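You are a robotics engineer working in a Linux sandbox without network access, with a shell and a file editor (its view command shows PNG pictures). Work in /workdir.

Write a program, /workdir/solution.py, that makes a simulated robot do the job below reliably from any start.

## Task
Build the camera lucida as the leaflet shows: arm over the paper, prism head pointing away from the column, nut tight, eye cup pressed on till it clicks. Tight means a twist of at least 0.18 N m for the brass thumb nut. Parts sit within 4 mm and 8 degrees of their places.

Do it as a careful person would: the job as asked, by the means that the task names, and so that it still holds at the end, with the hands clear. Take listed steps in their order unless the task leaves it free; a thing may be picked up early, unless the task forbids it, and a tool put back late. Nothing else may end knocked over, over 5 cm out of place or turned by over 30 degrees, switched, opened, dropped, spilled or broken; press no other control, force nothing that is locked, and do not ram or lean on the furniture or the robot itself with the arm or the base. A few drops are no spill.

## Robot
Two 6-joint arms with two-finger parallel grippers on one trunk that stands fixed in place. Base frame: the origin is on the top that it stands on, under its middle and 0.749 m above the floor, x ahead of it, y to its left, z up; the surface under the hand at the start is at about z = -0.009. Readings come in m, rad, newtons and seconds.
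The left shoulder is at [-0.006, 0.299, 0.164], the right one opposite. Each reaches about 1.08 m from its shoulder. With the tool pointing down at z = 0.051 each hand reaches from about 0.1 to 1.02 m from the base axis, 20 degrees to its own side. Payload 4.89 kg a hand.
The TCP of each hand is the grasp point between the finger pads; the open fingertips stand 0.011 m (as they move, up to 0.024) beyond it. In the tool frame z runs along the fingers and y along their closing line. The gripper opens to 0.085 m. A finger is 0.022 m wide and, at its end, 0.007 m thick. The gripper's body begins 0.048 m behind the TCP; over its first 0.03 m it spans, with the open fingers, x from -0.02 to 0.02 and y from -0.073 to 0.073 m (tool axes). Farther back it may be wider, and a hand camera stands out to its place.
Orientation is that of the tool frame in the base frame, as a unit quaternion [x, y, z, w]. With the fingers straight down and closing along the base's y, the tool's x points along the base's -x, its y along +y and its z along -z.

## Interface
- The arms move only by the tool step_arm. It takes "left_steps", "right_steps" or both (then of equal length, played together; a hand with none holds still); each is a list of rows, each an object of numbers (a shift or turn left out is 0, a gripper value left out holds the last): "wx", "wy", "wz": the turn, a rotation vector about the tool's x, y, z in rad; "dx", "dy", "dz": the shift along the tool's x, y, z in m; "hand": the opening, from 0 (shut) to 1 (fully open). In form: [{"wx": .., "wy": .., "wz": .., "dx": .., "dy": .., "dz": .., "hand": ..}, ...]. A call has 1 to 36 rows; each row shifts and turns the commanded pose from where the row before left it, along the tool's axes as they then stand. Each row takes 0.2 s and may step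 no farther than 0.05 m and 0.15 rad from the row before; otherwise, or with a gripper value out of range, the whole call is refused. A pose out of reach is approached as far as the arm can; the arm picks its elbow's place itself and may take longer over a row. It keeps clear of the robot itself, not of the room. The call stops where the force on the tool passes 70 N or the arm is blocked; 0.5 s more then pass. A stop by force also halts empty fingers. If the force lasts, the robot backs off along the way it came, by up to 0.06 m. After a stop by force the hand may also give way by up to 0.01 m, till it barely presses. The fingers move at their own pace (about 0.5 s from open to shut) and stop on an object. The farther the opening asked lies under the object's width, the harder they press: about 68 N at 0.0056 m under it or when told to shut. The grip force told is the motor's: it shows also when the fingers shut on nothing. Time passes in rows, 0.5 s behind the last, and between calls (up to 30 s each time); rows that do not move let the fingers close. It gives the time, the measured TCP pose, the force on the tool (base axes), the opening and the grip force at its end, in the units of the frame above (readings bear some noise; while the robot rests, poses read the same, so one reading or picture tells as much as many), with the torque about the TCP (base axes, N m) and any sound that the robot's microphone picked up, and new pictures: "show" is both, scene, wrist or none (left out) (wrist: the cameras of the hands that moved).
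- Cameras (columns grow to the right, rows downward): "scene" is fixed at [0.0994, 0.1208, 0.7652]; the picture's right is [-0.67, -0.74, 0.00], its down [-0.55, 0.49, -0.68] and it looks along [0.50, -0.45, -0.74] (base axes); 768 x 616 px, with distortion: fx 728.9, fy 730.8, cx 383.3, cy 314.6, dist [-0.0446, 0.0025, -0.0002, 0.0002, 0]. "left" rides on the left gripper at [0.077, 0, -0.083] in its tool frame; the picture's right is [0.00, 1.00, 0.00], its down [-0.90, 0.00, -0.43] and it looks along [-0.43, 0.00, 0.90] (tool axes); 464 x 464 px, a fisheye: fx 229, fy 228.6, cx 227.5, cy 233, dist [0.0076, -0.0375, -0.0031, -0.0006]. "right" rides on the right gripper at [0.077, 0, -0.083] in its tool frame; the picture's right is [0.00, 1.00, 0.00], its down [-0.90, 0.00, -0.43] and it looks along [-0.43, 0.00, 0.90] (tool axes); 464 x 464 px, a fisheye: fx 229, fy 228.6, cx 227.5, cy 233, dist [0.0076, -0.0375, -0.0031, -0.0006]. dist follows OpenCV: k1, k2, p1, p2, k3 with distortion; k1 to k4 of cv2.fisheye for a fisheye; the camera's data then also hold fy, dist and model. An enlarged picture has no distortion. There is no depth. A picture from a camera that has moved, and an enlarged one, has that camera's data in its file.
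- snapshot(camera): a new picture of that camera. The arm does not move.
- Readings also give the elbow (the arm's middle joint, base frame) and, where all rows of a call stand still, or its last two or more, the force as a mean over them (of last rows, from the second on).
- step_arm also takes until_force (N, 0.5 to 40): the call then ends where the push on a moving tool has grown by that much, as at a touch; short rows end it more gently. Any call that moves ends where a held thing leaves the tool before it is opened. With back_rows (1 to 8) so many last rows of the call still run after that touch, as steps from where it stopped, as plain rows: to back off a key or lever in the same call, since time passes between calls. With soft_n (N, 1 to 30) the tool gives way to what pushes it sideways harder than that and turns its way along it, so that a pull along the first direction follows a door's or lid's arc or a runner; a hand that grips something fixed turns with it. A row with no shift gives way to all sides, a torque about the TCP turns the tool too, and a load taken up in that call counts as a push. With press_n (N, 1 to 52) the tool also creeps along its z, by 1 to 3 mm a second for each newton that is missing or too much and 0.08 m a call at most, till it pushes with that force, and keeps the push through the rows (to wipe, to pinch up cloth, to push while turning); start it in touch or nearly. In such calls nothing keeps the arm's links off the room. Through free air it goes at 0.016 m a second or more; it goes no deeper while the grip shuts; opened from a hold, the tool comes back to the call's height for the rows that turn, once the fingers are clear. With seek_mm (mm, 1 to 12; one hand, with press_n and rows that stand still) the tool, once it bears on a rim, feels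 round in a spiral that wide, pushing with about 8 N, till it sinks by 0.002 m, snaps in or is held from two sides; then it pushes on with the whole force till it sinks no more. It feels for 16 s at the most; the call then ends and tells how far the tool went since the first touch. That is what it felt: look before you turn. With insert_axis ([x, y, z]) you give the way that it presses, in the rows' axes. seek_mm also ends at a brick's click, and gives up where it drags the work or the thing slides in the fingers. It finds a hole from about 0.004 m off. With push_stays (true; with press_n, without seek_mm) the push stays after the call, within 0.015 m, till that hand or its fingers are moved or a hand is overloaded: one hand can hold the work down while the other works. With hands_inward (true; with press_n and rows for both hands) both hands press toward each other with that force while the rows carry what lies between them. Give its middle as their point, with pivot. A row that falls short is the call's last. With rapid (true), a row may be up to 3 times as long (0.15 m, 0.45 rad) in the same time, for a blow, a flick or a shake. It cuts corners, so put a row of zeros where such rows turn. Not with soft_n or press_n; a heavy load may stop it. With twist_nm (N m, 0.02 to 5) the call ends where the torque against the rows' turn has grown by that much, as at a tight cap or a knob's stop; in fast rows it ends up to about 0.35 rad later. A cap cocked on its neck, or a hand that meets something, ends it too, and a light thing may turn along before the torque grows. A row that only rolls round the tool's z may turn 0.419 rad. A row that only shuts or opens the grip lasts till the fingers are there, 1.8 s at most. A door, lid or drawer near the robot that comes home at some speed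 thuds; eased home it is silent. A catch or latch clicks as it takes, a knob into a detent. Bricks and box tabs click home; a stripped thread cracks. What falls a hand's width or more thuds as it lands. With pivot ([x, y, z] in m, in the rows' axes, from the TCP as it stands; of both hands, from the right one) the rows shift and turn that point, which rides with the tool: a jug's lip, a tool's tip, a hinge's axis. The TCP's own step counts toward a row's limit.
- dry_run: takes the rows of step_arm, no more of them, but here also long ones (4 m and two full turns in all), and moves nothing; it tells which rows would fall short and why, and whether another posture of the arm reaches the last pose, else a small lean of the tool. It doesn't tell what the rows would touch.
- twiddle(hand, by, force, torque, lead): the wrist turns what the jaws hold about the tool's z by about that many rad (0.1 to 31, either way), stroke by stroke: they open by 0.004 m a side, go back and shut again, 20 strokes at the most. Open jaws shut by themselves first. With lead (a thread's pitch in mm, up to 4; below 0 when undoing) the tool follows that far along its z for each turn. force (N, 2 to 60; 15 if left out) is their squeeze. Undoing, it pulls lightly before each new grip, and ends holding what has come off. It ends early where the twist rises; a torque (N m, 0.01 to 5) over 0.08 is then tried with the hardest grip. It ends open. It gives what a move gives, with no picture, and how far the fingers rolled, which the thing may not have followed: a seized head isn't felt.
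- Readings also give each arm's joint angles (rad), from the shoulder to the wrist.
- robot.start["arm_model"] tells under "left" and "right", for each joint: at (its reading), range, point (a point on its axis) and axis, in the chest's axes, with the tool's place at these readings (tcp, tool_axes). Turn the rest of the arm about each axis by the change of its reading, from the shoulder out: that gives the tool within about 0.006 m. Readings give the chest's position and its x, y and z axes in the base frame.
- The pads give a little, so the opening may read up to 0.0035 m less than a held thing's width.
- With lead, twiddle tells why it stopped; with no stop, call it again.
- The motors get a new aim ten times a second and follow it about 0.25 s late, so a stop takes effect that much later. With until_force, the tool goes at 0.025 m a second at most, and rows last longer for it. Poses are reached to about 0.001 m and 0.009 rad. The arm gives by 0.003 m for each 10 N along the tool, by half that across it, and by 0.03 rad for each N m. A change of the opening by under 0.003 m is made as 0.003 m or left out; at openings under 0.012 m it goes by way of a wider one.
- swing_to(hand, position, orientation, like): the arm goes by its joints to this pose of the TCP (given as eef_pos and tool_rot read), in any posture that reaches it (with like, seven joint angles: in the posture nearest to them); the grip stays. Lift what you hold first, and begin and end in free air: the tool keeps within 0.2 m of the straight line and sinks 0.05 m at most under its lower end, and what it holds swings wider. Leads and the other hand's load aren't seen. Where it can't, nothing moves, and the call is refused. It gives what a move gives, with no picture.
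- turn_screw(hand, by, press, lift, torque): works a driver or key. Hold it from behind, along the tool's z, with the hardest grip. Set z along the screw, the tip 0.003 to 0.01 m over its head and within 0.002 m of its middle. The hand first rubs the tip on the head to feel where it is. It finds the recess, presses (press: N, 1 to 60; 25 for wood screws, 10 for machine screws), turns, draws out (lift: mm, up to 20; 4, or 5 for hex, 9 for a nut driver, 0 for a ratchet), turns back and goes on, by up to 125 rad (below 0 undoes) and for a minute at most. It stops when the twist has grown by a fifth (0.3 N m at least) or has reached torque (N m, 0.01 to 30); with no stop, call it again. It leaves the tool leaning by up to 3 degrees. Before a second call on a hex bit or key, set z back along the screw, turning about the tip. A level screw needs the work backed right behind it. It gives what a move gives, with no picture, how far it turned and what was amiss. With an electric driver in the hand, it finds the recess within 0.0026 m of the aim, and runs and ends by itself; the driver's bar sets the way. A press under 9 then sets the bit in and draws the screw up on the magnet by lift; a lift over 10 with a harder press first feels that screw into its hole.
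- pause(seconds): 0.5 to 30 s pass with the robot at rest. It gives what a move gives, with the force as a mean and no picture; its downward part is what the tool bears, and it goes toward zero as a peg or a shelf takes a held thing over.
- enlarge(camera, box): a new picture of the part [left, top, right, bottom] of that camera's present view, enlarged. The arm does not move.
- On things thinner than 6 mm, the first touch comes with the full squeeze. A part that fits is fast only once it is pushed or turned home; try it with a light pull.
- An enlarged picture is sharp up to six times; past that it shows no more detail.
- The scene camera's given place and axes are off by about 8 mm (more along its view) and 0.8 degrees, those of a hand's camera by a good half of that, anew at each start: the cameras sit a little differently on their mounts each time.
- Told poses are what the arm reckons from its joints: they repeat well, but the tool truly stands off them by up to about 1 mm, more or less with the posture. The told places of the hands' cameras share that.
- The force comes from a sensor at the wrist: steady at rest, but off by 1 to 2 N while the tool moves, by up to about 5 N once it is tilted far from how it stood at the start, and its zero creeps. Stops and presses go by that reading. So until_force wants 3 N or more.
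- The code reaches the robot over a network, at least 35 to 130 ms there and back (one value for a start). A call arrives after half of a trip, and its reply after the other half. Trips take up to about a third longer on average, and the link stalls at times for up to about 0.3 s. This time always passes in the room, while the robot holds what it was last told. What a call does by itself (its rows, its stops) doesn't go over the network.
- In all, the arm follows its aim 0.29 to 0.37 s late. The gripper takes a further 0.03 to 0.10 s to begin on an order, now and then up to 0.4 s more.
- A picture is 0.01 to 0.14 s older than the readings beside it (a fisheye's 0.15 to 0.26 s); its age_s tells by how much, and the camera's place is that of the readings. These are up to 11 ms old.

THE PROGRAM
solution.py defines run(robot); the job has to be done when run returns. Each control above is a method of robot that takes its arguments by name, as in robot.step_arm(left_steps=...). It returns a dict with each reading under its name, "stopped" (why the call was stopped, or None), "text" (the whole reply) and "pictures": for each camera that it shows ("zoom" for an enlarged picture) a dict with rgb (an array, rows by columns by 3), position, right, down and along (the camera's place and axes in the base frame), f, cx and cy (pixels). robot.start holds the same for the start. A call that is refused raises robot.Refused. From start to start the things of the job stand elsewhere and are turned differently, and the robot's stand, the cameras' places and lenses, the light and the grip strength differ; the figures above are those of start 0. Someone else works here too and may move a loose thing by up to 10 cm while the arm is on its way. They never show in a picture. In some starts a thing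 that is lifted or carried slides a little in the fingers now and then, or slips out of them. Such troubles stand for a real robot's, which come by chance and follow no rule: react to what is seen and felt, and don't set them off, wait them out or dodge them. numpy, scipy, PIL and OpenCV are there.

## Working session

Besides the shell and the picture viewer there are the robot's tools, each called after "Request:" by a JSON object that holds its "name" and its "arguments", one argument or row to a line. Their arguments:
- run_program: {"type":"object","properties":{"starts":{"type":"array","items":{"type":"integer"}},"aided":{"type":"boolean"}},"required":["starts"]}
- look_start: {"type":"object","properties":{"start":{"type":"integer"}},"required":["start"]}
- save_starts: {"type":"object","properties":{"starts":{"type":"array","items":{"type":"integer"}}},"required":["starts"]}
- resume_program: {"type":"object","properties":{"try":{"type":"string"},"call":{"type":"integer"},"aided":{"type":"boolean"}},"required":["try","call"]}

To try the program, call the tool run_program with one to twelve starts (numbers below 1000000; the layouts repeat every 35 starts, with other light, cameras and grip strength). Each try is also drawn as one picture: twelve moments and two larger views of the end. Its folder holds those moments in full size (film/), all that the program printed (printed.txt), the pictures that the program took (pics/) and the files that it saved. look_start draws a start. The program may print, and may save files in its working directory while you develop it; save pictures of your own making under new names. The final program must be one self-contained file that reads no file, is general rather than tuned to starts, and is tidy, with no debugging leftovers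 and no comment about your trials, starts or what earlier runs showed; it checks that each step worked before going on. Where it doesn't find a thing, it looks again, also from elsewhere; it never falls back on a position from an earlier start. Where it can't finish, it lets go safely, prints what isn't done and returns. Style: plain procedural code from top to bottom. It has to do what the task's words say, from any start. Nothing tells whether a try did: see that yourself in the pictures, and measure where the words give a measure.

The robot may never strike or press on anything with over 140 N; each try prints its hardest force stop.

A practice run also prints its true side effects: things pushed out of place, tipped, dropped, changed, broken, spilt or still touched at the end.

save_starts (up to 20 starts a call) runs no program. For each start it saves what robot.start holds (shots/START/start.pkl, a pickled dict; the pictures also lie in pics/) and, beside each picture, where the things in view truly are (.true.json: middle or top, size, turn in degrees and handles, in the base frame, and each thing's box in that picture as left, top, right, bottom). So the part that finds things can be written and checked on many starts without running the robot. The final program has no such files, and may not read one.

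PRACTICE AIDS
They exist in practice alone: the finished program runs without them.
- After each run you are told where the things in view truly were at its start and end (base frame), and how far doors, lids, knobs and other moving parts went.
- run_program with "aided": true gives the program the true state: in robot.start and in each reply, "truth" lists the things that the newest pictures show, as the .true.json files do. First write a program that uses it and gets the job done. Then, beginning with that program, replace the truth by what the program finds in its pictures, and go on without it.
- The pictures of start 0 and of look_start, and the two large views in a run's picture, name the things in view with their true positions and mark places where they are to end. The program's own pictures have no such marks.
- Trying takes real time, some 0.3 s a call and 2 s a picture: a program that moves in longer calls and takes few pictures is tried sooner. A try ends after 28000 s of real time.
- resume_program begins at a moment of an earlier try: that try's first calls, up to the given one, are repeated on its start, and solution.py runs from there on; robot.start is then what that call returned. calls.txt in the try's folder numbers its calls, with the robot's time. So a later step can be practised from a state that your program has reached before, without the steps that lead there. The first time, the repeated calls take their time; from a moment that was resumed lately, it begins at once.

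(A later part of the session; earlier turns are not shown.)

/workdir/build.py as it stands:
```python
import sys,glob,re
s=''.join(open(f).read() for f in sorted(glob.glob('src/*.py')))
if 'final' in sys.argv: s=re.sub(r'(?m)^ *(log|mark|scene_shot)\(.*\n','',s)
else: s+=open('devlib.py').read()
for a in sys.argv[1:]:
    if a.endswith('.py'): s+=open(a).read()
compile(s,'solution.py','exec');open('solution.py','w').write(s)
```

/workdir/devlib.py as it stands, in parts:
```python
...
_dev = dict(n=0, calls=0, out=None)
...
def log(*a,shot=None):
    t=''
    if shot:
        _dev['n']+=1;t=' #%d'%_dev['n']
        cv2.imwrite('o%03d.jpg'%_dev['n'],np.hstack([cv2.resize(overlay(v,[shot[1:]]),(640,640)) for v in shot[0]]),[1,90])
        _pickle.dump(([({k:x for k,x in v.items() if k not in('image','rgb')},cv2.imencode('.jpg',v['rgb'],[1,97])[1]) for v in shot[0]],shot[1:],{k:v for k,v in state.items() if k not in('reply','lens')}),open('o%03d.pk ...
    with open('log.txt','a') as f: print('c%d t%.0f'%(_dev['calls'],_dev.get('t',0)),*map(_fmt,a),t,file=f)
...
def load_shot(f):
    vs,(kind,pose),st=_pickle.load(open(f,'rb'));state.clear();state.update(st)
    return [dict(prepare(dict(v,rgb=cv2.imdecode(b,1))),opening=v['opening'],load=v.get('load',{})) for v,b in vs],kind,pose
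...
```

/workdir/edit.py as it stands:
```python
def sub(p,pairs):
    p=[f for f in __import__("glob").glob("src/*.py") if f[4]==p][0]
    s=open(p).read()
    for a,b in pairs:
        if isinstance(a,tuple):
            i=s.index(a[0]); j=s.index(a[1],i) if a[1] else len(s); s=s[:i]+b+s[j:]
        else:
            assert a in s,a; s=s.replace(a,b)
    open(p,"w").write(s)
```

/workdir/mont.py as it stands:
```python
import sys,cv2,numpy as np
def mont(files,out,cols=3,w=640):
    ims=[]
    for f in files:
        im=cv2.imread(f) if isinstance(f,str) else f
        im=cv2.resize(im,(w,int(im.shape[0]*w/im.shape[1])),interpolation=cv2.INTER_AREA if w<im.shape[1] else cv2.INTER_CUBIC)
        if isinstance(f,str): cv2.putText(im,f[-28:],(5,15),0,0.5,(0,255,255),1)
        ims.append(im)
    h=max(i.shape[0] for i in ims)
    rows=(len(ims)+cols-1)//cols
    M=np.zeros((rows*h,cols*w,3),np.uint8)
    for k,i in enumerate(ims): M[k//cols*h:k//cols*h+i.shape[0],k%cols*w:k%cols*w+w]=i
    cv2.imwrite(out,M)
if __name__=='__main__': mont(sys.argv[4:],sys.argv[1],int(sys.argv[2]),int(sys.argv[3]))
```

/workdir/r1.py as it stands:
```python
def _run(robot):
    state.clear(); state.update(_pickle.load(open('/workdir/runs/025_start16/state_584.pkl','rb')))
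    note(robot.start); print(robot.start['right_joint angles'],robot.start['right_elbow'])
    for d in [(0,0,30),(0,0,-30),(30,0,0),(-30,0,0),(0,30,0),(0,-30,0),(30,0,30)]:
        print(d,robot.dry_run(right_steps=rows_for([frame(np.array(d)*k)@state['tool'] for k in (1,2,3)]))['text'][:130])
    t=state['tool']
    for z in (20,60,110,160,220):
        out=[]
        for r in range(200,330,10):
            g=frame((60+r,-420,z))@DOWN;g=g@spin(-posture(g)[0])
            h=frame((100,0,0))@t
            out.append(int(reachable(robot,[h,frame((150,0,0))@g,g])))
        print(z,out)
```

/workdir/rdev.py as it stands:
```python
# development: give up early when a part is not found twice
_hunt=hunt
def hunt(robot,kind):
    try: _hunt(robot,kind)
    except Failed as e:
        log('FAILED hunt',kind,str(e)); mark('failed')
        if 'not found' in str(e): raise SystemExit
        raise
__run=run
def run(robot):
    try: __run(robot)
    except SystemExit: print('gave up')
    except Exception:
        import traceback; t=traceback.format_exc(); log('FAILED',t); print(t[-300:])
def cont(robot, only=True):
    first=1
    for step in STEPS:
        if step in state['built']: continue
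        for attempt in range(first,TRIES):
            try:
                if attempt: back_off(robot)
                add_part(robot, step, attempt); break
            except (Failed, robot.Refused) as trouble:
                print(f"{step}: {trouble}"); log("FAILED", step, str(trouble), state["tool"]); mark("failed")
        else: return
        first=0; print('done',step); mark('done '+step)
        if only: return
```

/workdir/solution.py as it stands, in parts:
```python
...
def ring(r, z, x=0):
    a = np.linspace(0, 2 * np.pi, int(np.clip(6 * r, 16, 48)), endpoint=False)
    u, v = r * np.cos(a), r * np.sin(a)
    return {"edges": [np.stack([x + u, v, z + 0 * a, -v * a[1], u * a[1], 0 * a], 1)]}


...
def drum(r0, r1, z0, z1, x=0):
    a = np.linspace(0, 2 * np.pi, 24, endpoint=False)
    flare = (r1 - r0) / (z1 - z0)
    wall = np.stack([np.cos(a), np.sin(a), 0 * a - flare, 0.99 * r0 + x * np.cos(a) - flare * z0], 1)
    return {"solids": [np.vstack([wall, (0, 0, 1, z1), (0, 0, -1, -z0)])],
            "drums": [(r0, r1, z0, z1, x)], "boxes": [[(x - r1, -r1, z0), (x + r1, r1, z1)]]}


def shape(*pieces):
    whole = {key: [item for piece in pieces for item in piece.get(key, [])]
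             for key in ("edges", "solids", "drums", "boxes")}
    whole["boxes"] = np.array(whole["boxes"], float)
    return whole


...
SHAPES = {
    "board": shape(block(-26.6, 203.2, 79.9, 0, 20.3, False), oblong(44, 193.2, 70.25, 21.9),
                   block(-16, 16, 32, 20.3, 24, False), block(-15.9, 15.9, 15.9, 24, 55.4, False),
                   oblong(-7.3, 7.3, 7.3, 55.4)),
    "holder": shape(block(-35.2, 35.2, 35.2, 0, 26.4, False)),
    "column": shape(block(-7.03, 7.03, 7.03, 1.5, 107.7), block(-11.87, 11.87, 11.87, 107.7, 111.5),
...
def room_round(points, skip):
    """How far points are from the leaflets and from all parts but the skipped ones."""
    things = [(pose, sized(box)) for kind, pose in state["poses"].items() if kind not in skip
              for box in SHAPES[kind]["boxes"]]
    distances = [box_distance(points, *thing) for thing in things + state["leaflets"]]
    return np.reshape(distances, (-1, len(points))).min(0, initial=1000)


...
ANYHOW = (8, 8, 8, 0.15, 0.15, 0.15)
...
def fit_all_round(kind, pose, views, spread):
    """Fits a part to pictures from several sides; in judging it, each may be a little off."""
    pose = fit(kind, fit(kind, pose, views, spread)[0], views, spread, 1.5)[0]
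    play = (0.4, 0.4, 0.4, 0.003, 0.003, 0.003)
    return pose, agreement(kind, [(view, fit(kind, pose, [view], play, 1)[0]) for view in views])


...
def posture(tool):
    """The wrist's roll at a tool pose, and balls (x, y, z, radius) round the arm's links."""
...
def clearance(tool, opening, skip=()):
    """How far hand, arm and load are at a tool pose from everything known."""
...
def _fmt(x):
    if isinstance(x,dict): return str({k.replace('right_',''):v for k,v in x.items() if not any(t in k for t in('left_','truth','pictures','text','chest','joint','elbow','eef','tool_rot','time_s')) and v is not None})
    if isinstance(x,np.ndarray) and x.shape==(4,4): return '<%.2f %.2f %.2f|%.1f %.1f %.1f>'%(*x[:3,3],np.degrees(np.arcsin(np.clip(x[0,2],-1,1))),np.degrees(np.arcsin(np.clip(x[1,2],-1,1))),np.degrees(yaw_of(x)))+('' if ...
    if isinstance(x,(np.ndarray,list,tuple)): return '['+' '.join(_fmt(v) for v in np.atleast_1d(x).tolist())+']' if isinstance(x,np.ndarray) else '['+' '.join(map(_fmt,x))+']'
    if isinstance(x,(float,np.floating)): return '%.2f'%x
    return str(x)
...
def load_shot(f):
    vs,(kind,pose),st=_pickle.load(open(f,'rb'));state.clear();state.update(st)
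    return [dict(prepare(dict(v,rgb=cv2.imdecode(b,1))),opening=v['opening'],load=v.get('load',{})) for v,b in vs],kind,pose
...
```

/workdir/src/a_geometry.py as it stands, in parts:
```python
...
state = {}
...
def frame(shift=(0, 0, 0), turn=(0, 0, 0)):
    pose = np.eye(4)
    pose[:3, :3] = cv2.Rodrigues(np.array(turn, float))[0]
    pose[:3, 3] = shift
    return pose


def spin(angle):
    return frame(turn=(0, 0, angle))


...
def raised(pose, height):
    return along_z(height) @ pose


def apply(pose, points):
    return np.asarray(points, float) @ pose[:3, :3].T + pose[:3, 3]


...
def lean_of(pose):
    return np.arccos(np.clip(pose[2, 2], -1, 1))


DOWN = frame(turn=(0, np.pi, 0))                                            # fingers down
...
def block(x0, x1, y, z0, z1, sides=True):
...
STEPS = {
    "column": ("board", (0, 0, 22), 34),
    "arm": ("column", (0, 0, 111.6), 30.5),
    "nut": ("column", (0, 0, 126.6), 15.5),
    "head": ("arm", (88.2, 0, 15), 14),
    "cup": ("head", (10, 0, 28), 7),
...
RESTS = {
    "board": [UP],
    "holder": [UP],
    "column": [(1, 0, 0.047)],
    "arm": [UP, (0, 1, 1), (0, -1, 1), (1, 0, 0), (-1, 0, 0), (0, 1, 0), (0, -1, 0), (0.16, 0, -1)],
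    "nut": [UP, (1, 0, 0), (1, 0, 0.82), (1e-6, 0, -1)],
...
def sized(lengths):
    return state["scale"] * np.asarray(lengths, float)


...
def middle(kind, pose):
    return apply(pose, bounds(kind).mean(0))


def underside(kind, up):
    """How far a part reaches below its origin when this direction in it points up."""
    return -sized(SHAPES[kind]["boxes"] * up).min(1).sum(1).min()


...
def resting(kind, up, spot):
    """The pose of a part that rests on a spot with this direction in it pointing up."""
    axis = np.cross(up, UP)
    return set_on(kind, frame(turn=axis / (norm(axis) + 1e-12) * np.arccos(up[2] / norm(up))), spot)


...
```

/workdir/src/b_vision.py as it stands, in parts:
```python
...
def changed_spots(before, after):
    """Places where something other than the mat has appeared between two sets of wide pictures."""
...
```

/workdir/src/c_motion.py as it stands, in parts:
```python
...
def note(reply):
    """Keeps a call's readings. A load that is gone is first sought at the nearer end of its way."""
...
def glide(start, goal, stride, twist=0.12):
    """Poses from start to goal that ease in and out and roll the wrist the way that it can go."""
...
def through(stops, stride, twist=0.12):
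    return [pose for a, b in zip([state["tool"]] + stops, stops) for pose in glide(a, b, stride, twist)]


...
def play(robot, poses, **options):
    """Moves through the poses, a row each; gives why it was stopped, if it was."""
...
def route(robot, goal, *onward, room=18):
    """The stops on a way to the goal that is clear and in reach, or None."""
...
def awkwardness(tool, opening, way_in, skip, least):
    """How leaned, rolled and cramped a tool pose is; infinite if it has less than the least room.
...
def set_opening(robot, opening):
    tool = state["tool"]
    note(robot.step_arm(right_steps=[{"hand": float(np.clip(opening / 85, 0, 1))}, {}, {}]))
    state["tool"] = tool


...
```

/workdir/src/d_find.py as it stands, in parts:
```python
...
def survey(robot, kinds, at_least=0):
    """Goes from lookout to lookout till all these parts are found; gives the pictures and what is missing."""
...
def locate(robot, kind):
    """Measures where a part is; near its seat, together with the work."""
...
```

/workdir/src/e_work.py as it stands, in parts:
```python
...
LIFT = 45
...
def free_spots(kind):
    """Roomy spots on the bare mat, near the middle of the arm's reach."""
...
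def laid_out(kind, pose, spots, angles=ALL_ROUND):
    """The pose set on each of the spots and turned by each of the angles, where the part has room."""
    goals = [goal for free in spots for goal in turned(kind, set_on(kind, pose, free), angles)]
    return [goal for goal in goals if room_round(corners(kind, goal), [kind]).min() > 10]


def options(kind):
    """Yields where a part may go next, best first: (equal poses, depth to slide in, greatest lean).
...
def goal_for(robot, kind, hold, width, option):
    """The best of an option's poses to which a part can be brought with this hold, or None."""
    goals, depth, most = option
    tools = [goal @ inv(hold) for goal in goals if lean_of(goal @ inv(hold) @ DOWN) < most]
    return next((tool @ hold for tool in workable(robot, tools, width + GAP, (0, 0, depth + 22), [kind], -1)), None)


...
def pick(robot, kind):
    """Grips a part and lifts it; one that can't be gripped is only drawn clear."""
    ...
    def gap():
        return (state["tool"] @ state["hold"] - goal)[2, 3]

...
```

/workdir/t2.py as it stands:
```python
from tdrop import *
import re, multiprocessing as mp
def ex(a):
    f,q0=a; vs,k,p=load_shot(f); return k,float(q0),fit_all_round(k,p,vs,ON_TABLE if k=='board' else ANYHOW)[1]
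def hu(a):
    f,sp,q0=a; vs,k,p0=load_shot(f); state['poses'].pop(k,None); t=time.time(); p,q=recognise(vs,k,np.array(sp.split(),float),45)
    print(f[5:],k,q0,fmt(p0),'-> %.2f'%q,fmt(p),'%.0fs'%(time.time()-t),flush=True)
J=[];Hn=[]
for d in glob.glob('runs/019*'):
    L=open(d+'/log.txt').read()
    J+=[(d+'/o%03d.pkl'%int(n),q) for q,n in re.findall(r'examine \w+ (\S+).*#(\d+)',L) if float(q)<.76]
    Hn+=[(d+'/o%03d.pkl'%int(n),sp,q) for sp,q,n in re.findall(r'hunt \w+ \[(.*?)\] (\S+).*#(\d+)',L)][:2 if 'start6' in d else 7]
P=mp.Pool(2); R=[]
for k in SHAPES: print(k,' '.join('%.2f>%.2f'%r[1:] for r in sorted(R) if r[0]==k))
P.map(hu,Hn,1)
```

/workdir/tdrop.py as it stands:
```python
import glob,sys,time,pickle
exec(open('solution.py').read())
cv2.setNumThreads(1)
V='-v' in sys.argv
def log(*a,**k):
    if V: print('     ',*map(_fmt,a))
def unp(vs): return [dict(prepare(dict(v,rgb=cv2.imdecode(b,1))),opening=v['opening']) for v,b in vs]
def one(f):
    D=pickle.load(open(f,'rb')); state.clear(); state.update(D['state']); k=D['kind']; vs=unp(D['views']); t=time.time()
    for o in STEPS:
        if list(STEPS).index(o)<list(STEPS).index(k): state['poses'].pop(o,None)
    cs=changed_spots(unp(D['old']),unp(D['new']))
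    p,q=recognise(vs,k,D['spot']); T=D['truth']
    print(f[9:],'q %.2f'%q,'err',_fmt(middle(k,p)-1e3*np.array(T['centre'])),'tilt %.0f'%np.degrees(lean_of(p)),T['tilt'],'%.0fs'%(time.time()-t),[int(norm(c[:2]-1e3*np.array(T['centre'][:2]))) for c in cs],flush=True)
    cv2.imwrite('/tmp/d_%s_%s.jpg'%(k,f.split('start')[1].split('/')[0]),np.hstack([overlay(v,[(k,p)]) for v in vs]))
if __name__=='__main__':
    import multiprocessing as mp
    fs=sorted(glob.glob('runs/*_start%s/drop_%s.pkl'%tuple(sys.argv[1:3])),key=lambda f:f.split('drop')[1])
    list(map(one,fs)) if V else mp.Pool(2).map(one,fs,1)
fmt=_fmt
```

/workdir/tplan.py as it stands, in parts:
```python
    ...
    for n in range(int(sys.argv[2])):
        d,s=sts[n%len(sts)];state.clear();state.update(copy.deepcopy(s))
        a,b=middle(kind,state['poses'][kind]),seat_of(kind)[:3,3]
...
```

```bash
cd /workdir && python3 - <<'EOF'
from edit import sub
sub('b',[("block(-150, 23, 50, -150, -48)","block(-150, 20, 50, -150, -50)")])
sub('e',[("""        costs = [awkwardness(pose @ tool, width + gap, (0, 0, LIFT), [kind], least) + 5 * lean_of(goal @ tool @ DOWN) ** 2
                 for pose, tool in ways]
""","""        costs = [awkwardness(pose @ tool, width + gap, (0, 0, LIFT), [kind], least)
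                 + 5 * lean_of(goal @ tool @ DOWN) ** 2 + 4 * max(-(goal @ tool)[2, 0], 0) for pose, tool in ways]
"""),
("""    Gives the tool's pose, the part's width there""","""    At the goal the hand should lean little, and with its camera on top.
    Gives the tool's pose, the part's width there""")])
EOF
cat > mkres.py <<'EOF'
import sys
# usage: mkres.py "code" rundir:call ...  -> r1.py that resumes from the saved state that matches the start
files=['/workdir/runs/%s/state_%s.pkl'%tuple(a.split(':')) for a in sys.argv[2:]]
open('r1.py','w').write('''
def _run(robot):
    f=min(%r,key=lambda f:norm(_pickle.load(open(f,'rb'))['tool'][:3,3]-1e3*np.array(robot.start['right_eef_pos'])))
    state.clear(); state.update(_pickle.load(open(f,'rb'))); _dev['calls']=int(f.split('_')[-1][:-4])
    state.setdefault('barred',[]); note(robot.start)
    %s
'''%(files,sys.argv[1]))
EOF
cat > rdrop.py <<'EOF'
_carry=carry;_dropped=set()
def carry(robot,kind):
    goal=None if kind in _dropped else goal_for(robot,kind,state['hold'],state['opening'],next(options(kind)))
    if goal is not None:
        _dropped.add(kind)
        rng=np.random.default_rng(int(abs(state['tool'][0,3])*10))
        top=raised(goal,STEPS[kind][2]+22)@inv(state['hold'])
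        ps=through(route(robot,top),25)
        ps=ps[:max(1,int(len(ps)*rng.uniform(.3,1)))]
        ps+=glide(ps[-1],raised(ps[-1],10)@frame(turn=rng.uniform(-.2,.2,3)*(1,1,0)),20)
        play(robot,ps);log('DROP',kind,state['tool'])
        set_opening(robot,state['opening']+30)
    return _carry(robot,kind)
EOF
python3 mkres.py "cont(robot)" 025_start18:447 025_start15:312; python3 build.py r1.py rdev.py
```

```text
(no output)
```

Request:
{"name": "resume_program", "arguments": {
  "try": "025_start18",
  "call": 447,
  "aided": true
}}

```text
start 18: the program ran to its end; ended at 2533 s after 394 calls; force stops 0; side effects: none; picture: runs/027_start18/film.png
truly, at the start (base frame, m): lucida board middle [0.551, -0.324, 0.022], turned -162.0 degrees; brass column middle [0.758, -0.242, 0.069], turned 176.0 degrees; prism arm middle [0.726, -0.152, 0.009], turned 39.0 degrees; prism head middle [0.374, -0.287, 0.012], turned -162.0 degrees; brass thumb nut middle [0.322, -0.327, 0.002], turned -42.0 degrees; eye cup middle [0.371, -0.208, 0.003], turned -93.0 degrees; leaflet middle [0.566, -0.58, 0.134], turned -178.0 degrees; column holder middle [0.758, -0.242, 0.008], turned 176.0 degrees; black thumb nut middle [0.877, -0.135, 0.002], turned -171.0 degrees; black thumb nut middle [0.942, -0.135, 0.002], turned -171.0 degrees
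truly, at the end (base frame, m): 
nut: the arm was stopped (stopped in row 16 (right hand): the arm was blocked (forearm on something outside); the commanded pose is now the measured one)
gave up
```

Request:
{"name": "resume_program", "arguments": {
  "try": "025_start15",
  "call": 312,
  "aided": true
}}

```text
start 15: the program ran to its end; ended at 1519 s after 339 calls; force stops 0; side effects: none; picture: runs/028_start15/film.png
truly, at the start (base frame, m): lucida board middle [0.473, -0.432, 0.019], turned 179.0 degrees; brass column middle [0.64, -0.515, 0.065], turned -163.0 degrees; prism arm middle [0.734, -0.272, 0.007], turned 122.0 degrees; prism head middle [0.407, -0.31, 0.01], turned -32.0 degrees; brass thumb nut middle [0.439, -0.228, 0.001], turned -9.0 degrees; eye cup middle [0.538, -0.244, 0.001], turned 42.0 degrees; leaflet middle [0.503, -0.695, 0.12], turned -173.0 degrees; column holder middle [0.64, -0.515, 0.006], turned -163.0 degrees
truly, at the end (base frame, m): lucida board middle [0.472, -0.433, 0.019], turned 179.0 degrees; brass column middle [0.554, -0.435, 0.08], turned -3.0 degrees; prism arm middle [0.518, -0.432, 0.132], turned 177.0 degrees; prism head middle [0.407, -0.31, 0.01], turned -32.0 degrees; brass thumb nut middle [0.554, -0.435, 0.14], turned -122.0 degrees; eye cup middle [0.538, -0.244, 0.001], turned 42.0 degrees; column holder middle [0.64, -0.515, 0.006], turned -163.0 degrees; leaflet middle [0.503, -0.695, 0.12], turned -173.0 degrees; grid pane middle [0.847, -0.461, 0.047], turned -67.0 degrees; pane holder middle [0.848, -0.458, 0.005], turned -157.0 degrees; black thumb nut middle [0.855, -0.287, 0.001], turned 178.0 degrees
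nut: the fingers met something on their way to it
nut: nothing was felt under it
The nut took 0.29 N m.
done nut
```

```bash
cd /workdir && export W=175; ./lg 027_start18 "plan|DROP|FAIL|hunt|down|seek|drag|hold|short" 40; echo; ./lg 028_start15 "plan|DROP|FAIL|hunt|down|seek|drag|hold" 40
```

```text
c485 t1129 hunt nut [406.69 -273.67 -4.80] 0.58 <412.76 -300.80 10.13|-2.4 -0.7 174.9>v  #2
c498 t1186 hunt nut [408.69 -343.67 -4.80] 0.63 <413.60 -300.97 9.97|0.9 -0.0 176.9>v  #3
c511 t1243 hunt nut [321.87 -326.88 -4.80] 0.31 <291.98 -368.16 23.49|-69.2 -7.8 -168.7>  #4
c524 t1302 hunt nut [629.56 -296.21 137.89] 0.41 <598.16 -330.11 160.57|-17.4 69.2 -142.2>v  #5
c537 t1360 hunt nut [393.13 -206.06 -4.80] 0.68 <372.11 -208.53 -6.41|-4.5 2.1 11.0>  #6
c563 t1446 hunt nut [461.13 -224.06 -4.80] 0.42 <433.15 -271.20 12.98|-73.8 12.1 -140.8>  #8
c576 t1504 hunt nut [475.13 -304.06 -4.80] 0.42 <436.30 -272.76 18.64|-65.5 11.4 -93.1>  #9
c591 t1566 hunt nut [413.21 -299.81 -4.80] 0.64 <413.27 -300.65 10.12|-1.1 1.2 -179.9>v  #10
c604 t1624 hunt nut [371.16 -205.82 -4.80] 0.62 <370.05 -210.00 -5.37|1.5 5.2 -0.1>  #11
c613 t1674 FAILED hunt nut the arm was stopped (stopped in row 16 (right hand): the arm was blocked (forearm on something outside); the commanded pose is now the measured one)
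c613 t1674 FAILED nut the arm was stopped (stopped in row 16 (right hand): the arm was blocked (forearm on something outside); the commanded pose is now the measured one) <715
c638 t1713 hunt nut [407.25 -274.35 -4.80] 0.58 <412.90 -300.85 9.96|-0.6 0.9 -167.2>v  #12
c651 t1769 hunt nut [428.79 -339.61 -4.80] 0.63 <414.20 -300.67 9.43|-1.8 -0.6 180.0>v  #13
c664 t1830 hunt nut [629.45 -296.26 -4.80] 0.47 <636.98 -270.92 15.93|72.5 16.9 106.9>  #14
c677 t1888 hunt nut [629.56 -296.21 137.89] 0.41 <598.52 -329.91 160.81|-17.5 69.0 -159.9>v  #15
c690 t1947 hunt nut [409.25 -204.35 -4.80] 0.70 <373.12 -207.08 -6.42|-7.1 -1.4 0.9>  #16
c716 t2032 hunt nut [360.79 -321.61 -4.80] 0.48 <408.63 -301.38 16.26|-3.2 -0.6 -5.7>v  #18
c729 t2089 hunt nut [471.25 -244.35 -4.80] 0.44 <425.99 -273.17 18.14|6.4 -3.9 0.2>v  #19
c744 t2151 hunt nut [412.66 -300.30 -4.80] 0.63 <413.27 -300.75 10.32|-0.9 -0.2 85.6>v  #20
c757 t2209 hunt nut [371.74 -205.55 -4.80] 0.63 <371.26 -208.51 -6.35|-1.5 1.5 -2.4>  #21
c775 t2276 hunt nut [858.43 -532.12 -4.80] 0.31 <857.40 -571.49 30.29|73.8 8.0 -86.3>  #22
c791 t2340 hunt nut [689.85 -455.52 -4.80] 0.42 <652.79 -489.01 29.64|17.4 50.5 155.8>v  #23
c804 t2397 hunt nut [543.61 -460.17 -4.80] 0.49 <506.46 -425.09 20.56|-18.1 71.9 18.1>v  #24
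c821 t2463 hunt nut [328.79 -558.23 -4.80] 0.34 <331.60 -512.32 29.48|-54.3 -6.7 169.3>  #25
c841 t2532 hunt nut [423.21 -254.26 -4.80] 0.59 <412.97 -300.49 9.76|-0.5 1.2 -178.7>v  #26
c841 t2532 FAILED hunt nut it was not found 

c350 t759 hunt nut [843.09 -355.14 -6.17] 0.92 <846.28 -345.09 5.36|-4.8 -85.2 175.2>v  #2
c388 t830 plan nut depth 0 up [0.00 -1.00 0.00] grip [0 0 8] width 14.94 10 tool <845.67 -352.60 23.12|-0.1 -0.1 174.9>v roll 0.00 
c394 t855 FAILED nut the fingers met something on their way to it <846.50 -352.70 33.70|-0.1 -0.5 175.0>v 
c412 t881 plan nut depth 0 up [0.00 -1.00 0.00] grip [0 0 8] width 14.94 10 tool <836.67 -351.80 20.25|29.8 -2.4 175.1>v roll 0.00 
c420 t905 hold nut 0.70 0.52 opening 14.90 20.10 change <-3.38 -0.01 1.98|8.6 -0.0 0.1>  #11
c422 t909 hold nut 0.86 0.73 opening 14.90 20.20 change <-7.01 -0.10 6.73|9.0 -0.3 0.2>  #12
c427 t920 hold nut 0.77 0.67 opening 14.90 20.50 change <-2.15 0.11 -3.26|0.4 -0.3 -0.1>  #13
c429 t923 hold nut 0.83 0.69 opening 14.90 20.00 change <-1.31 0.04 5.00|0.1 -0.1 -0.0>  #14
c430 t926 FAILED nut nothing was felt under it <329.20 -270.60 20.50|3.6 47.3 -94.6>v 
c434 t929 hold nut 0.84 0.84 opening 14.90 20.80 change <0.03 -0.00 -0.03|0.0 -0.0 -0.1>  #15
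c462 t979 hold nut 0.84 0.84 opening 14.90 20.00 change <-0.19 -0.00 0.18|-0.0 -0.0 0.1>  #20
c464 t981 hold nut 0.82 0.82 opening 14.90 20.30 change <0.13 -0.00 -0.04|-0.0 0.0 0.0>  #21
c465 t984 down -5.71 <4.09 3.99 -0.38|0.0 -0.1 -0.0> [-1.00 0.40 2.00] 
c501 t1046 hunt nut [831.40 -430.85 -6.17] 0.43 <829.02 -427.37 13.56|65.8 22.2 -34.6>  #23
c514 t1102 hunt nut [849.40 -498.85 -6.17] 0.54 <859.21 -456.96 29.51|-65.4 -22.0 -85.6>v  #24
c527 t1160 hunt nut [331.60 -245.05 -6.17] 0.92 <322.23 -267.34 5.83|85.3 -4.7 85.3>v  #25
c564 t1229 plan nut depth 14.38 up [-0.01 -0.00 1.00] grip [0 0 10] width 24.12 10 tool <346.06 -269.29 20.49|-44.8 3.5 175.1>v roll 0.06 
c572 t1250 hold nut 0.91 0.91 opening 23.50 20.20 change <-0.84 0.69 0.91|0.0 -0.0 -0.2>  #32
c574 t1252 hold nut 0.93 0.93 opening 23.50 19.80 change <-0.25 0.02 0.36|-0.0 0.0 0.0>  #33
c578 t1260 hold nut 0.81 0.81 opening 23.50 19.60 change <-0.05 0.05 0.07|-0.0 0.0 0.1>  #34
c581 t1263 hold nut 0.89 0.89 opening 23.50 20.00 change <0.02 -0.05 -0.01|-0.0 0.0 0.0>  #36
c582 t1266 down 6.20 <0.33 -0.54 6.19|-0.1 0.3 -0.2> [-0.80 -0.50 1.40] 
```

```bash
cd /workdir && grep "^c613" runs/027_start18/log.txt | tail -2 | cut -c150-260; sed -n '605,614p' runs/027_start18/calls.txt | cut -c1-150; cat > /tmp/t.py <<'EOF'
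exec(open('solution.py').read())
state.update(_pickle.load(open('runs/027_start18/state_613.pkl','rb')))
for k,p in state['poses'].items(): print(k,_fmt(p))
print([(_fmt(a),b.round()) for a,b in state['leaflets']],state['far end'])
B=np.array(posture(state['tool'])[1]);print(np.c_[B,room_round(B[:,:3],[])].round(), clearance(state['tool'],85))
cv2.imwrite('/tmp/b.jpg',np.hstack([v['rgb'][...,::-1] for v in state['before']]))
EOF
python3 /tmp/t.py; python3 mont.py /tmp/m.jpg 1 1400 /tmp/b.jpg runs/027_start18/o010.jpg
```

```text
now the measured one) <715.10 -645.80 317.70|-0.0 -0.0 -124.8>v 

605 1653.9 s dry_run
606 1661.3 s step_arm
607 1661.4 s snapshot
608 1663.0 s dry_run
609 1667.2 s step_arm
610 1667.3 s snapshot
611 1668.9 s dry_run
612 1669.1 s dry_run
613 1673.5 s step_arm
614 1674.6 s pause
board <631.03 -295.74 -4.62|-0.1 0.0 -162.0>
holder <759.93 -241.82 -5.12|0.0 0.0 85.0>
head <375.50 -284.60 -5.08|-0.0 -0.0 -161.1>
cup <372.72 -206.04 -4.82|-0.0 -0.0 -6.3>
column <631.22 -295.47 17.63|-0.8 -0.4 -163.8>
arm <629.93 -295.97 123.80|-2.4 -0.9 -161.9>
[('<17.24 -493.70 -5.00|1.0 -30.0 2.0>', array([[ 315., -150.,    0.],
       [ 777.,    0.,  335.]]))] 759.9269501424295
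[[ 715. -646.  560.   60.  275.]
 [ 629. -596.  560.   60.  278.]
 [ 596. -652.  560.   60.  275.]
 [ 563. -708.  560.   60.  282.]
 [ 563. -708.  560.   48.  282.]
 [ 521. -684.  558.   48.  276.]
 [ 478. -659.  556.   48.  271.]
 [ 436. -635.  554.   48.  269.]
 [ 394. -610.  552.   48.  270.]
 [ 351. -586.  551.   48.  273.]
 [ 309. -561.  549.   48.  280.]
 [ 266. -537.  547.   48.  294.]
 [ 224. -513.  545.   48.  316.]
 [ 133. -295.  164.   68.  262.]] 25.184882079723476
```

View /tmp/m.jpg

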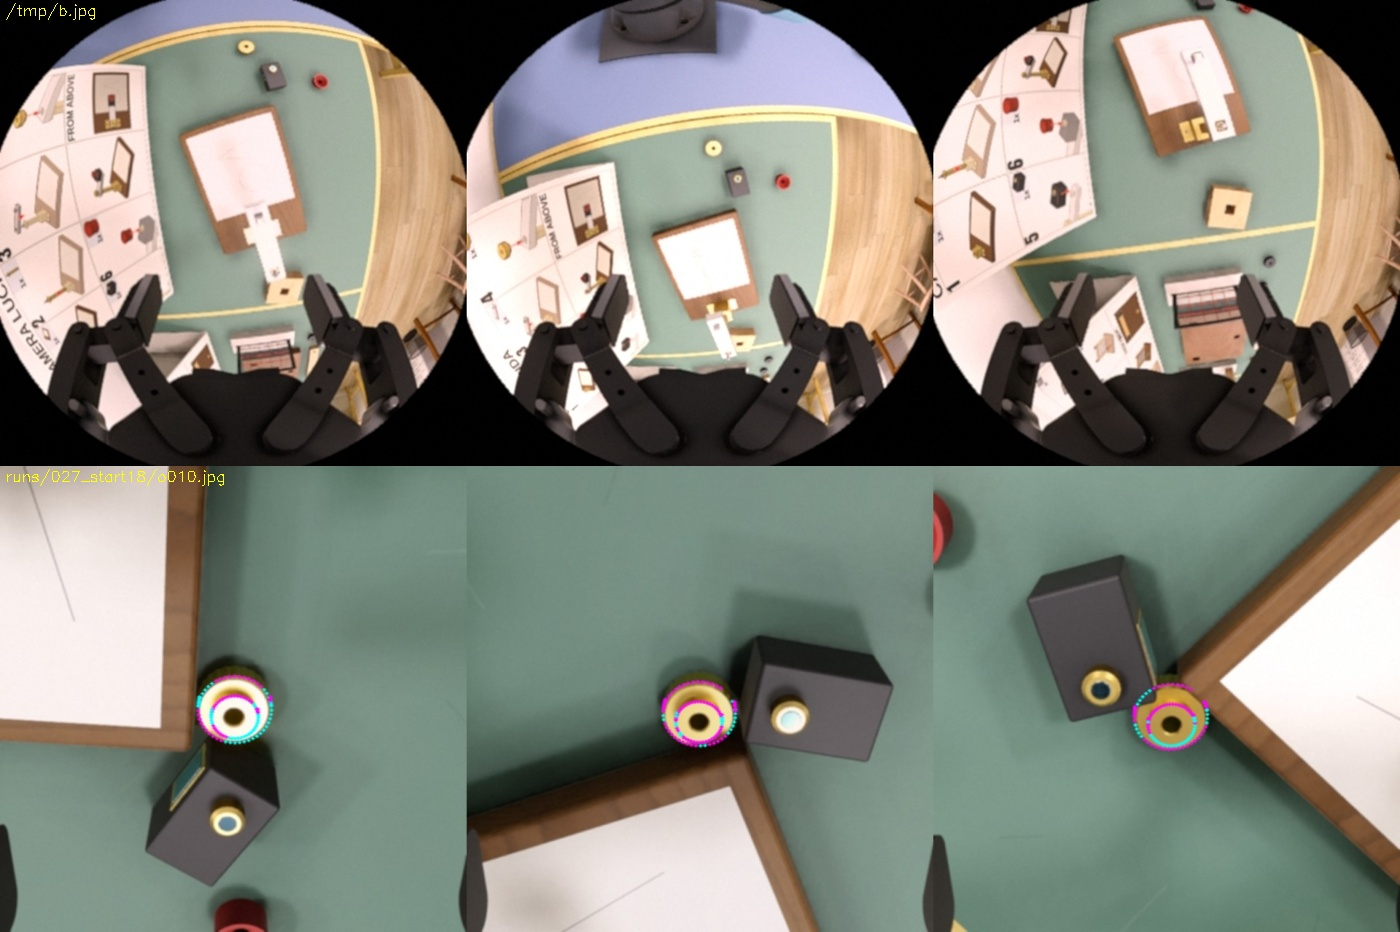

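```bash
cd /workdir && cat > /tmp/t.py <<'EOF'
exec(open('solution.py').read())
base=[drum(13.05, 13.05, 5.9, 15), drum(8.2, 8.2, 0, 5.9), drum(12.1, 12.1, 15, 16.1), ring(12.1, 16.1), ring(3.33, 16.1)]
V={'old':[ring(8.2,0),ring(13.05,5.9)],'hole':[ring(8.2,0),ring(13.05,5.9),ring(3.33,0)],'hole2':[ring(7.6,0),ring(13.05,5.9),ring(3.33,0)],'ch':[ring(8.2,0),ring(12.1,4.9),ring(3.33,0)],'ch2':[ring(7.6,0),ring(12.1,4.9),ring(3.33,0)],'ch3':[ring(7.8,0),ring(12.5,5.5),ring(3.5,0)],'ch4':[ring(7.8,0),ring(12.5,5.5),ring(3.5,0),ring(8.2,5.4)]}
S=['runs/025_start18/o089.pkl','runs/027_start18/o002.pkl','runs/025_start16/o068.pkl','runs/025_start16/o073.pkl','runs/028_start15/o026.pkl','runs/025_start18/o083.pkl','runs/025_start16/o077.pkl']
for n,e in V.items():
    SHAPES['nut']=shape(*base,*e);o=[]
    for i,f in enumerate(S):
        vs,k,p=load_shot(f)
        if i==0: p=frame((413.3,-300.7,10.1))@DOWN
        p,q=fit_all_round('nut',p,vs,ANYHOW);o.append('%s %.2f z%.1f'%(k,q,p[2,3]))
    print(n,o)
EOF
python3 /tmp/t.py
```

```text
old ['nut 0.55 z10.4', 'nut 0.56 z10.1', 'nut 0.84 z2.0', 'nut 0.91 z1.0', 'nut 0.84 z6.1', 'nut 0.91 z-4.6', 'nut 0.91 z-10.4']
hole ['nut 0.60 z10.1', 'nut 0.61 z9.9', 'nut 0.83 z2.0', 'nut 0.91 z1.0', 'nut 0.83 z6.1', 'nut 0.91 z-4.6', 'nut 0.91 z-10.4']
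hole2 ['nut 0.58 z9.6', 'nut 0.61 z9.2', 'nut 0.81 z2.1', 'nut 0.89 z1.2', 'nut 0.82 z6.2', 'nut 0.91 z-4.6', 'nut 0.91 z-10.4']
ch ['nut 0.73 z10.4', 'nut 0.73 z10.0', 'nut 0.84 z1.9', 'nut 0.85 z0.5', 'nut 0.84 z6.0', 'nut 0.90 z-4.6', 'nut 0.92 z-10.4']
ch2 ['nut 0.60 z10.1', 'nut 0.68 z9.7', 'nut 0.77 z2.1', 'nut 0.78 z0.2', 'nut 0.83 z6.1', 'nut 0.90 z-4.6', 'nut 0.92 z-10.4']
ch3 ['nut 0.55 z9.9', 'nut 0.65 z9.7', 'nut 0.75 z2.1', 'nut 0.84 z2.0', 'nut 0.74 z6.2', 'nut 0.90 z-4.6', 'nut 0.92 z-10.4']
ch4 ['nut 0.49 z9.9', 'nut 0.64 z9.9', 'nut 0.71 z2.0', 'nut 0.84 z2.0', 'nut 0.70 z6.2', 'nut 0.90 z-4.6', 'nut 0.92 z-10.4']
```

```bash
cd /workdir && python3 - <<'EOF'
s=open('/tmp/t.py').read()
i=s.index('V={');j=s.index('S=[')
s=s[:i]+"V={str((a,b,c,d)):[ring(a,0),ring(b,c),ring(d,0),drum(b,b,c,5.9)] for a,b,c,d in [(8.2,12.1,4.9,3.33),(8.2,12.1,4.3,3.33),(8.05,12.1,4.9,3.33),(8.2,12.1,4.9,3.7),(8.2,12.3,5.2,3.33),(8.05,12.1,4.9,3.1)]}\n"+s[j:]
open('/tmp/t2.py','w').write(s)
EOF
python3 /tmp/t2.py
```

```text
(8.2, 12.1, 4.9, 3.33) ['nut 0.73 z10.4', 'nut 0.74 z10.0', 'nut 0.84 z1.9', 'nut 0.85 z0.5', 'nut 0.85 z6.0', 'nut 0.90 z-4.6', 'nut 0.92 z-10.4']
(8.2, 12.1, 4.3, 3.33) ['nut 0.65 z9.9', 'nut 0.75 z9.8', 'nut 0.64 z2.4', 'nut 0.78 z0.6', 'nut 0.71 z6.0', 'nut 0.90 z-4.6', 'nut 0.92 z-10.4']
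(8.05, 12.1, 4.9, 3.33) ['nut 0.75 z10.4', 'nut 0.75 z10.0', 'nut 0.84 z2.0', 'nut 0.86 z0.9', 'nut 0.86 z6.0', 'nut 0.90 z-4.6', 'nut 0.92 z-10.4']
(8.2, 12.1, 4.9, 3.7) ['nut 0.73 z10.5', 'nut 0.72 z10.1', 'nut 0.85 z1.9', 'nut 0.85 z0.5', 'nut 0.84 z6.0', 'nut 0.90 z-4.6', 'nut 0.92 z-10.4']
(8.2, 12.3, 5.2, 3.33) ['nut 0.61 z10.3', 'nut 0.74 z10.2', 'nut 0.77 z1.8', 'nut 0.87 z1.1', 'nut 0.82 z5.8', 'nut 0.90 z-4.6', 'nut 0.92 z-10.4']
(8.05, 12.1, 4.9, 3.1) ['nut 0.75 z10.5', 'nut 0.75 z10.0', 'nut 0.82 z2.0', 'nut 0.86 z0.9', 'nut 0.86 z6.0', 'nut 0.90 z-4.6', 'nut 0.92 z-10.4']
```

```bash
cd /workdir && python3 - <<'EOF'
from edit import sub
sub('a',[(('    "nut": shape(','    "head": shape('),'''    "nut": shape(drum(13.05, 13.05, 5.9, 15), drum(12.1, 12.1, 4.9, 5.9), drum(12.1, 12.1, 15, 16.1),
                 drum(8.05, 8.05, 0, 4.9), ring(8.05, 0), ring(3.33, 0), ring(12.1, 4.9), ring(12.1, 16.1),
                 ring(3.33, 16.1)),
'''),
('state["leaflets"]','state["obstacles"]'),("from the leaflets and from all parts","from the obstacles and from all parts")])
sub('b',[
("def find_leaflets(views):\n    \"\"\"The slanted leaflets beside the work as obstacles, from where their feet meet the mat.\"\"\"","def find_obstacles(views):\n    \"\"\"The slanted leaflets beside the work and the wall behind them, from where their feet meet the mat.\"\"\""),
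("    leaflets = []\n    while len(leaflets) < 2:","    obstacles = []\n    for _ in range(2):"),
(("        leaflets.append((spin","\n        foot = foot[abs(local"),'''        edge = spin(angle) @ frame((0, level - 6, state["table"]))
        slope = edge @ frame(turn=(np.radians(30), 0, 0))
        obstacles += [(slope, np.array([(left - extra, -150, 0), (right + extra, 0, 335)])),
                      (slope, np.array([(right, -150, 0), (right + 400, -20, 335)])),
                      (edge, np.array([(left - extra, -500, 0), (right + 400, -200, 1500)]))]'''),
("    return leaflets\n","    return obstacles\n"),
(("def possible(","def likeliest"),'''def possible(kind, pose):
    """Tells whether a part can lie so, rather than in the table or in something else."""
    others = [middle(other, state["poses"][other]) for other in STEPS if other != kind and other in state["poses"]]
    return (pose[2, 3] - underside(kind, pose[2, :3]) > state["table"] - 3
            and room_round(apply(pose, sized(SHAPES[kind]["boxes"].mean(1))), [kind]).min() > -3
            and all(norm(middle(kind, pose) - other) > 10 for other in others))


'''),
])
sub('d',[("""    views, _ = survey(robot, [], 3)
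    changes = changed_spots(state["before"], views)
""","""    views, _ = survey(robot, list(STEPS)[len(state["built"]) + 1:], 3)
    changes = sorted(changed_spots(state["before"], views), key=lambda place: norm(place - last) > 70)
""")])
sub('e',[('state["leaflets"] = find_leaflets(views)','state["obstacles"] = find_obstacles(views)'),('"leaflets": []','"obstacles": []'),
('''            if not play(robot, [frame(h * axis) @ tool for h in np.arange(gap() - 1, -12, -2)], until_force=force):
''','''            touched = play(robot, [frame(h * axis) @ tool for h in np.arange(gap() - 1, -12, -2)], until_force=force)
            if depth and not touched:
''')])
EOF
sed -i "s/state.setdefault('barred',\[\]);/state.setdefault('barred',[]); state['obstacles']=find_obstacles(state['before']);/" mkres.py
sed -i "s/state\[\"barred\"\]=\[\];/state['barred']=[];state['obstacles']=find_obstacles(state['before']);/; s/state.update(copy.deepcopy(s))/state.update(copy.deepcopy(s));state.setdefault('obstacles',state.get('leaflets'))/" tplan.py
sed -i "s/state.clear();state.update(st)/state.clear();state.update(st);state.setdefault('obstacles',state.get('leaflets'))/" devlib.py
cat > rflip.py <<'EOF'
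_mount=mount;_options=options;_flipped=set()
def mount(robot,kind):
    global options
    if kind not in _flipped:
        _flipped.add(kind)
        try:
            for up in {'column':[RESTS['column'][0]],'arm':[(1,0,0),RESTS['arm'][-1]]}.get(kind,[RESTS[kind][min(1,len(RESTS[kind])-1)],RESTS[kind][-1]]):
                def options(kind):
                    s=free_spots(kind); yield laid_out(kind,resting(kind,up,s[0]),s),0,1.4
                log('FLIP',kind,up); locate(robot,kind); pick(robot,kind); carry(robot,kind)
        finally: options=_options
    return _mount(robot,kind)
EOF
python3 mkres.py "cont(robot)" 025_start18:447; python3 build.py r1.py rdev.py
```

```text
(no output)
```

Request:
{"name": "resume_program", "arguments": {
  "try": "025_start18",
  "call": 447,
  "aided": true
}}

```text
start 18: the program ran to its end; ended at 3390 s after 1311 calls; force stops 0; side effects: none; picture: runs/029_start18/film.png
truly, at the start (base frame, m): lucida board middle [0.551, -0.324, 0.022], turned -162.0 degrees; brass column middle [0.758, -0.242, 0.069], turned 176.0 degrees; prism arm middle [0.726, -0.152, 0.009], turned 39.0 degrees; prism head middle [0.374, -0.287, 0.012], turned -162.0 degrees; brass thumb nut middle [0.322, -0.327, 0.002], turned -42.0 degrees; eye cup middle [0.371, -0.208, 0.003], turned -93.0 degrees; leaflet middle [0.566, -0.58, 0.134], turned -178.0 degrees; column holder middle [0.758, -0.242, 0.008], turned 176.0 degrees; black thumb nut middle [0.877, -0.135, 0.002], turned -171.0 degrees; black thumb nut middle [0.942, -0.135, 0.002], turned -171.0 degrees
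truly, at the end (base frame, m): lucida board middle [0.551, -0.323, 0.022], turned -161.0 degrees; brass column middle [0.63, -0.296, 0.084], turned -71.0 degrees; prism arm middle [0.593, -0.308, 0.136], turned -161.0 degrees; prism head middle [0.402, -0.26, 0.012], turned -104.0 degrees; brass thumb nut middle [0.47, -0.162, 0.002], turned -146.0 degrees; eye cup middle [0.371, -0.208, 0.003], turned -93.0 degrees; column holder middle [0.761, -0.242, 0.008], turned 176.0 degrees; leaflet middle [0.566, -0.58, 0.134], turned -178.0 degrees; black thumb nut middle [0.877, -0.135, 0.002], turned -171.0 degrees
nut: the fingers met something on their way to it
nut: it slipped out of the fingers
nut: it did not go into place
nut: it did not go into place
nut: it slipped out of the fingers
nut: it did not go into place
nut: it slipped out of the fingers
nut: it slipped out of the fingers
nut: it slipped out of the fingers
```

```bash
cd /workdir; export W=150; ./lg 029_start18 "plan|DROP|FAIL|hunt|down|seek|drag" 44; grep -c "short" runs/029_start18/log.txt; grep short runs/029_start18/log.txt | head -4 | cut -c1-150
```

```text
c487 t1131 hunt nut [360.94 -323.44 -4.80] 0.84 <413.30 -301.52 10.05|0.6 0.2 -148.5>v  #4
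c530 t1242 FAILED nut the fingers met something on their way to it <412.60 -301.50 45.70|0.1 0.3 -150.1>v 
c553 t1290 drag [-17.50 -30.31 0.00] <395.90 -330.30 33.80|0.5 0.1 180.0>v <413.28 -300.52 37.51|0.0 0.0 180.0>v {'contact_force': [-2.2, 3.0, 8.3], '
c593 t1360 hunt nut [404.24 -267.76 -4.80] 0.75 <406.42 -311.46 10.09|0.3 0.3 -176.6>v  #16
c631 t1450 plan nut depth 0 up [-0.00 0.01 -1.00] grip [0 0 10] width 24.70 10 tool <406.83 -312.02 20.91|0.1 0.5 -131.5>v roll -0.93 
c648 t1490 down -0.22 <0.24 0.02 0.22|-0.1 0.2 0.1> [-0.40 0.40 1.00] 
c665 t1514 plan nut depth 0 up [0.00 -0.01 -1.00] grip [0 0 10] width 24.70 10 tool <475.78 -177.30 20.95|-0.4 -0.1 -176.5>v roll 0.19 
c681 t1546 down 0.17 <0.98 0.71 -0.17|-0.0 0.2 -0.2> [-1.00 -0.40 1.00] 
c698 t1570 plan nut depth 0 up [0.00 -0.00 -1.00] grip [0 0 10] width 24.70 10 tool <475.50 -178.17 20.60|0.0 -0.0 -176.5>v roll 0.18 
c706 t1590 FAILED nut it slipped out of the fingers <474.80 -178.00 68.60|0.3 0.0 -176.4>v 
c724 t1617 plan nut depth 0 up [0.01 -0.01 -1.00] grip [0 0 10] width 24.70 10 tool <475.36 -176.49 20.99|-0.3 -0.6 -176.4>v roll 0.19 
c740 t1651 down 0.09 <0.72 -0.13 -0.09|0.2 -0.2 0.2> [-0.70 0.00 0.40] 
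c757 t1675 plan nut depth 0 up [0.01 -0.00 -1.00] grip [0 0 10] width 24.70 10 tool <476.10 -177.61 20.75|0.2 -0.5 -176.4>v roll 0.19 
c773 t1708 down -0.25 <0.42 0.09 0.25|-0.1 0.1 -0.1> [-0.50 0.10 0.40] 
c790 t1731 plan nut depth 0 up [-0.00 -0.00 -1.00] grip [0 0 10] width 24.70 10 tool <475.94 -177.83 20.54|0.2 0.2 -176.4>v roll 0.18 
c806 t1764 down 0.01 <-0.28 -0.15 -0.01|0.1 0.2 0.2> [-1.00 0.00 0.20] 
c823 t1788 plan nut depth 0 up [0.01 0.00 -1.00] grip [0 0 10] width 24.70 10 tool <475.97 -177.82 20.42|0.1 0.3 -176.3>v roll 0.18 
c839 t1821 down 0.09 <0.41 -0.41 -0.09|0.2 -0.1 -0.1> [-0.60 0.00 -0.10] 
c856 t1844 plan nut depth 0 up [0.00 -0.00 -1.00] grip [0 0 10] width 24.70 10 tool <476.57 -177.36 20.43|0.1 -0.0 -176.3>v roll 0.18 
c872 t1877 down -0.06 <0.28 0.31 0.06|0.1 -0.2 0.1> [-0.50 -0.20 0.10] 
c889 t1901 plan nut depth 0 up [-0.01 -0.01 -1.00] grip [0 0 10] width 24.70 10 tool <475.44 -177.77 20.77|0.4 0.4 -176.2>v roll 0.18 
c905 t1934 down 0.03 <-0.39 -0.07 -0.04|-0.4 0.2 -0.1> [-0.90 0.70 0.10] 
c908 t1940 FAILED nut it did not go into place <475.90 -178.60 81.90|-0.3 0.6 -86.5>v 
c926 t1964 plan nut depth 0 up [-0.00 -0.00 -1.00] grip [0 0 10] width 24.70 10 tool <476.04 -177.74 20.78|-0.1 -0.0 -176.2>v roll 0.18 
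c942 t1996 down -0.15 <-0.68 0.36 0.15|-0.2 -0.1 -0.1> [-0.40 0.10 0.20] 
c959 t2021 plan nut depth 0 up [-0.00 -0.01 -1.00] grip [0 0 10] width 24.70 10 tool <476.50 -177.86 20.82|-0.4 -0.1 -176.2>v roll 0.18 
c975 t2053 down -0.02 <-0.39 0.27 0.03|0.1 -0.0 0.2> [-0.70 -0.10 0.20] 
c992 t2077 plan nut depth 0 up [0.00 0.00 -1.00] grip [0 0 10] width 24.70 10 tool <476.37 -177.71 20.86|0.2 0.1 -176.1>v roll 0.18 
c1008 t2110 down 0.18 <0.41 0.23 -0.18|0.0 -0.1 -0.2> [-0.90 -0.30 -0.10] 
c1025 t2134 plan nut depth 0 up [0.00 0.00 -1.00] grip [0 0 10] width 24.70 10 tool <475.85 -177.52 20.55|-0.0 -0.2 -176.1>v roll 0.18 
c1041 t2166 down 0.05 <0.34 0.13 -0.05|-0.0 -0.1 -0.3> [-1.00 0.20 0.40] 
c1058 t2190 plan nut depth 0 up [0.01 0.01 -1.00] grip [0 0 10] width 24.70 10 tool <475.78 -177.40 20.61|-0.3 -0.6 -176.1>v roll 0.18 
c1074 t2222 down 0.10 <0.41 -0.30 -0.09|0.3 -0.3 0.0> [-0.50 -0.10 0.00] 
c1091 t2246 plan nut depth 0 up [-0.00 0.00 -1.00] grip [0 0 10] width 24.70 10 tool <476.34 -177.59 20.61|-0.0 0.1 -176.0>v roll 0.18 
c1107 t2279 down -0.08 <-0.37 0.14 0.08|-0.2 0.5 0.2> [-0.70 0.80 0.30] 
c1110 t2285 FAILED nut it did not go into place <476.50 -178.80 80.60|-0.2 0.5 -86.0>v 
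c1128 t2308 plan nut depth 0 up [-0.01 -0.00 -1.00] grip [0 0 10] width 24.70 10 tool <476.10 -177.46 20.61|-0.1 -0.3 -176.0>v roll 0.18 
c1144 t2341 down 0.07 <-0.04 -0.25 -0.07|-0.3 0.0 0.3> [-0.40 0.00 0.10] 
c1161 t2365 plan nut depth 0 up [0.00 -0.00 -1.00] grip [0 0 10] width 24.70 10 tool <476.16 -177.42 20.52|-0.1 0.0 -175.9>v roll 0.17 
c1177 t2397 down 0.13 <-0.16 -0.18 -0.13|0.4 -0.0 -0.1> [-0.50 0.60 0.50] 
c1194 t2421 plan nut depth 0 up [0.01 0.00 -1.00] grip [0 0 10] width 24.70 10 tool <476.26 -177.09 20.82|-0.0 -0.3 -175.8>v roll 0.18 
c1206 t2446 FAILED nut it slipped out of the fingers <476.20 -177.30 66.80|0.4 -0.2 -90.3>v 
c1224 t2470 plan nut depth 0 up [-0.00 -0.01 -1.00] grip [0 0 10] width 24.70 10 tool <474.30 -176.40 20.73|0.1 -0.3 -175.8>v roll 0.18 
c1240 t2503 down 0.22 <-0.22 0.22 -0.22|0.2 -0.1 0.3> [-0.80 0.60 0.50] 
0
```

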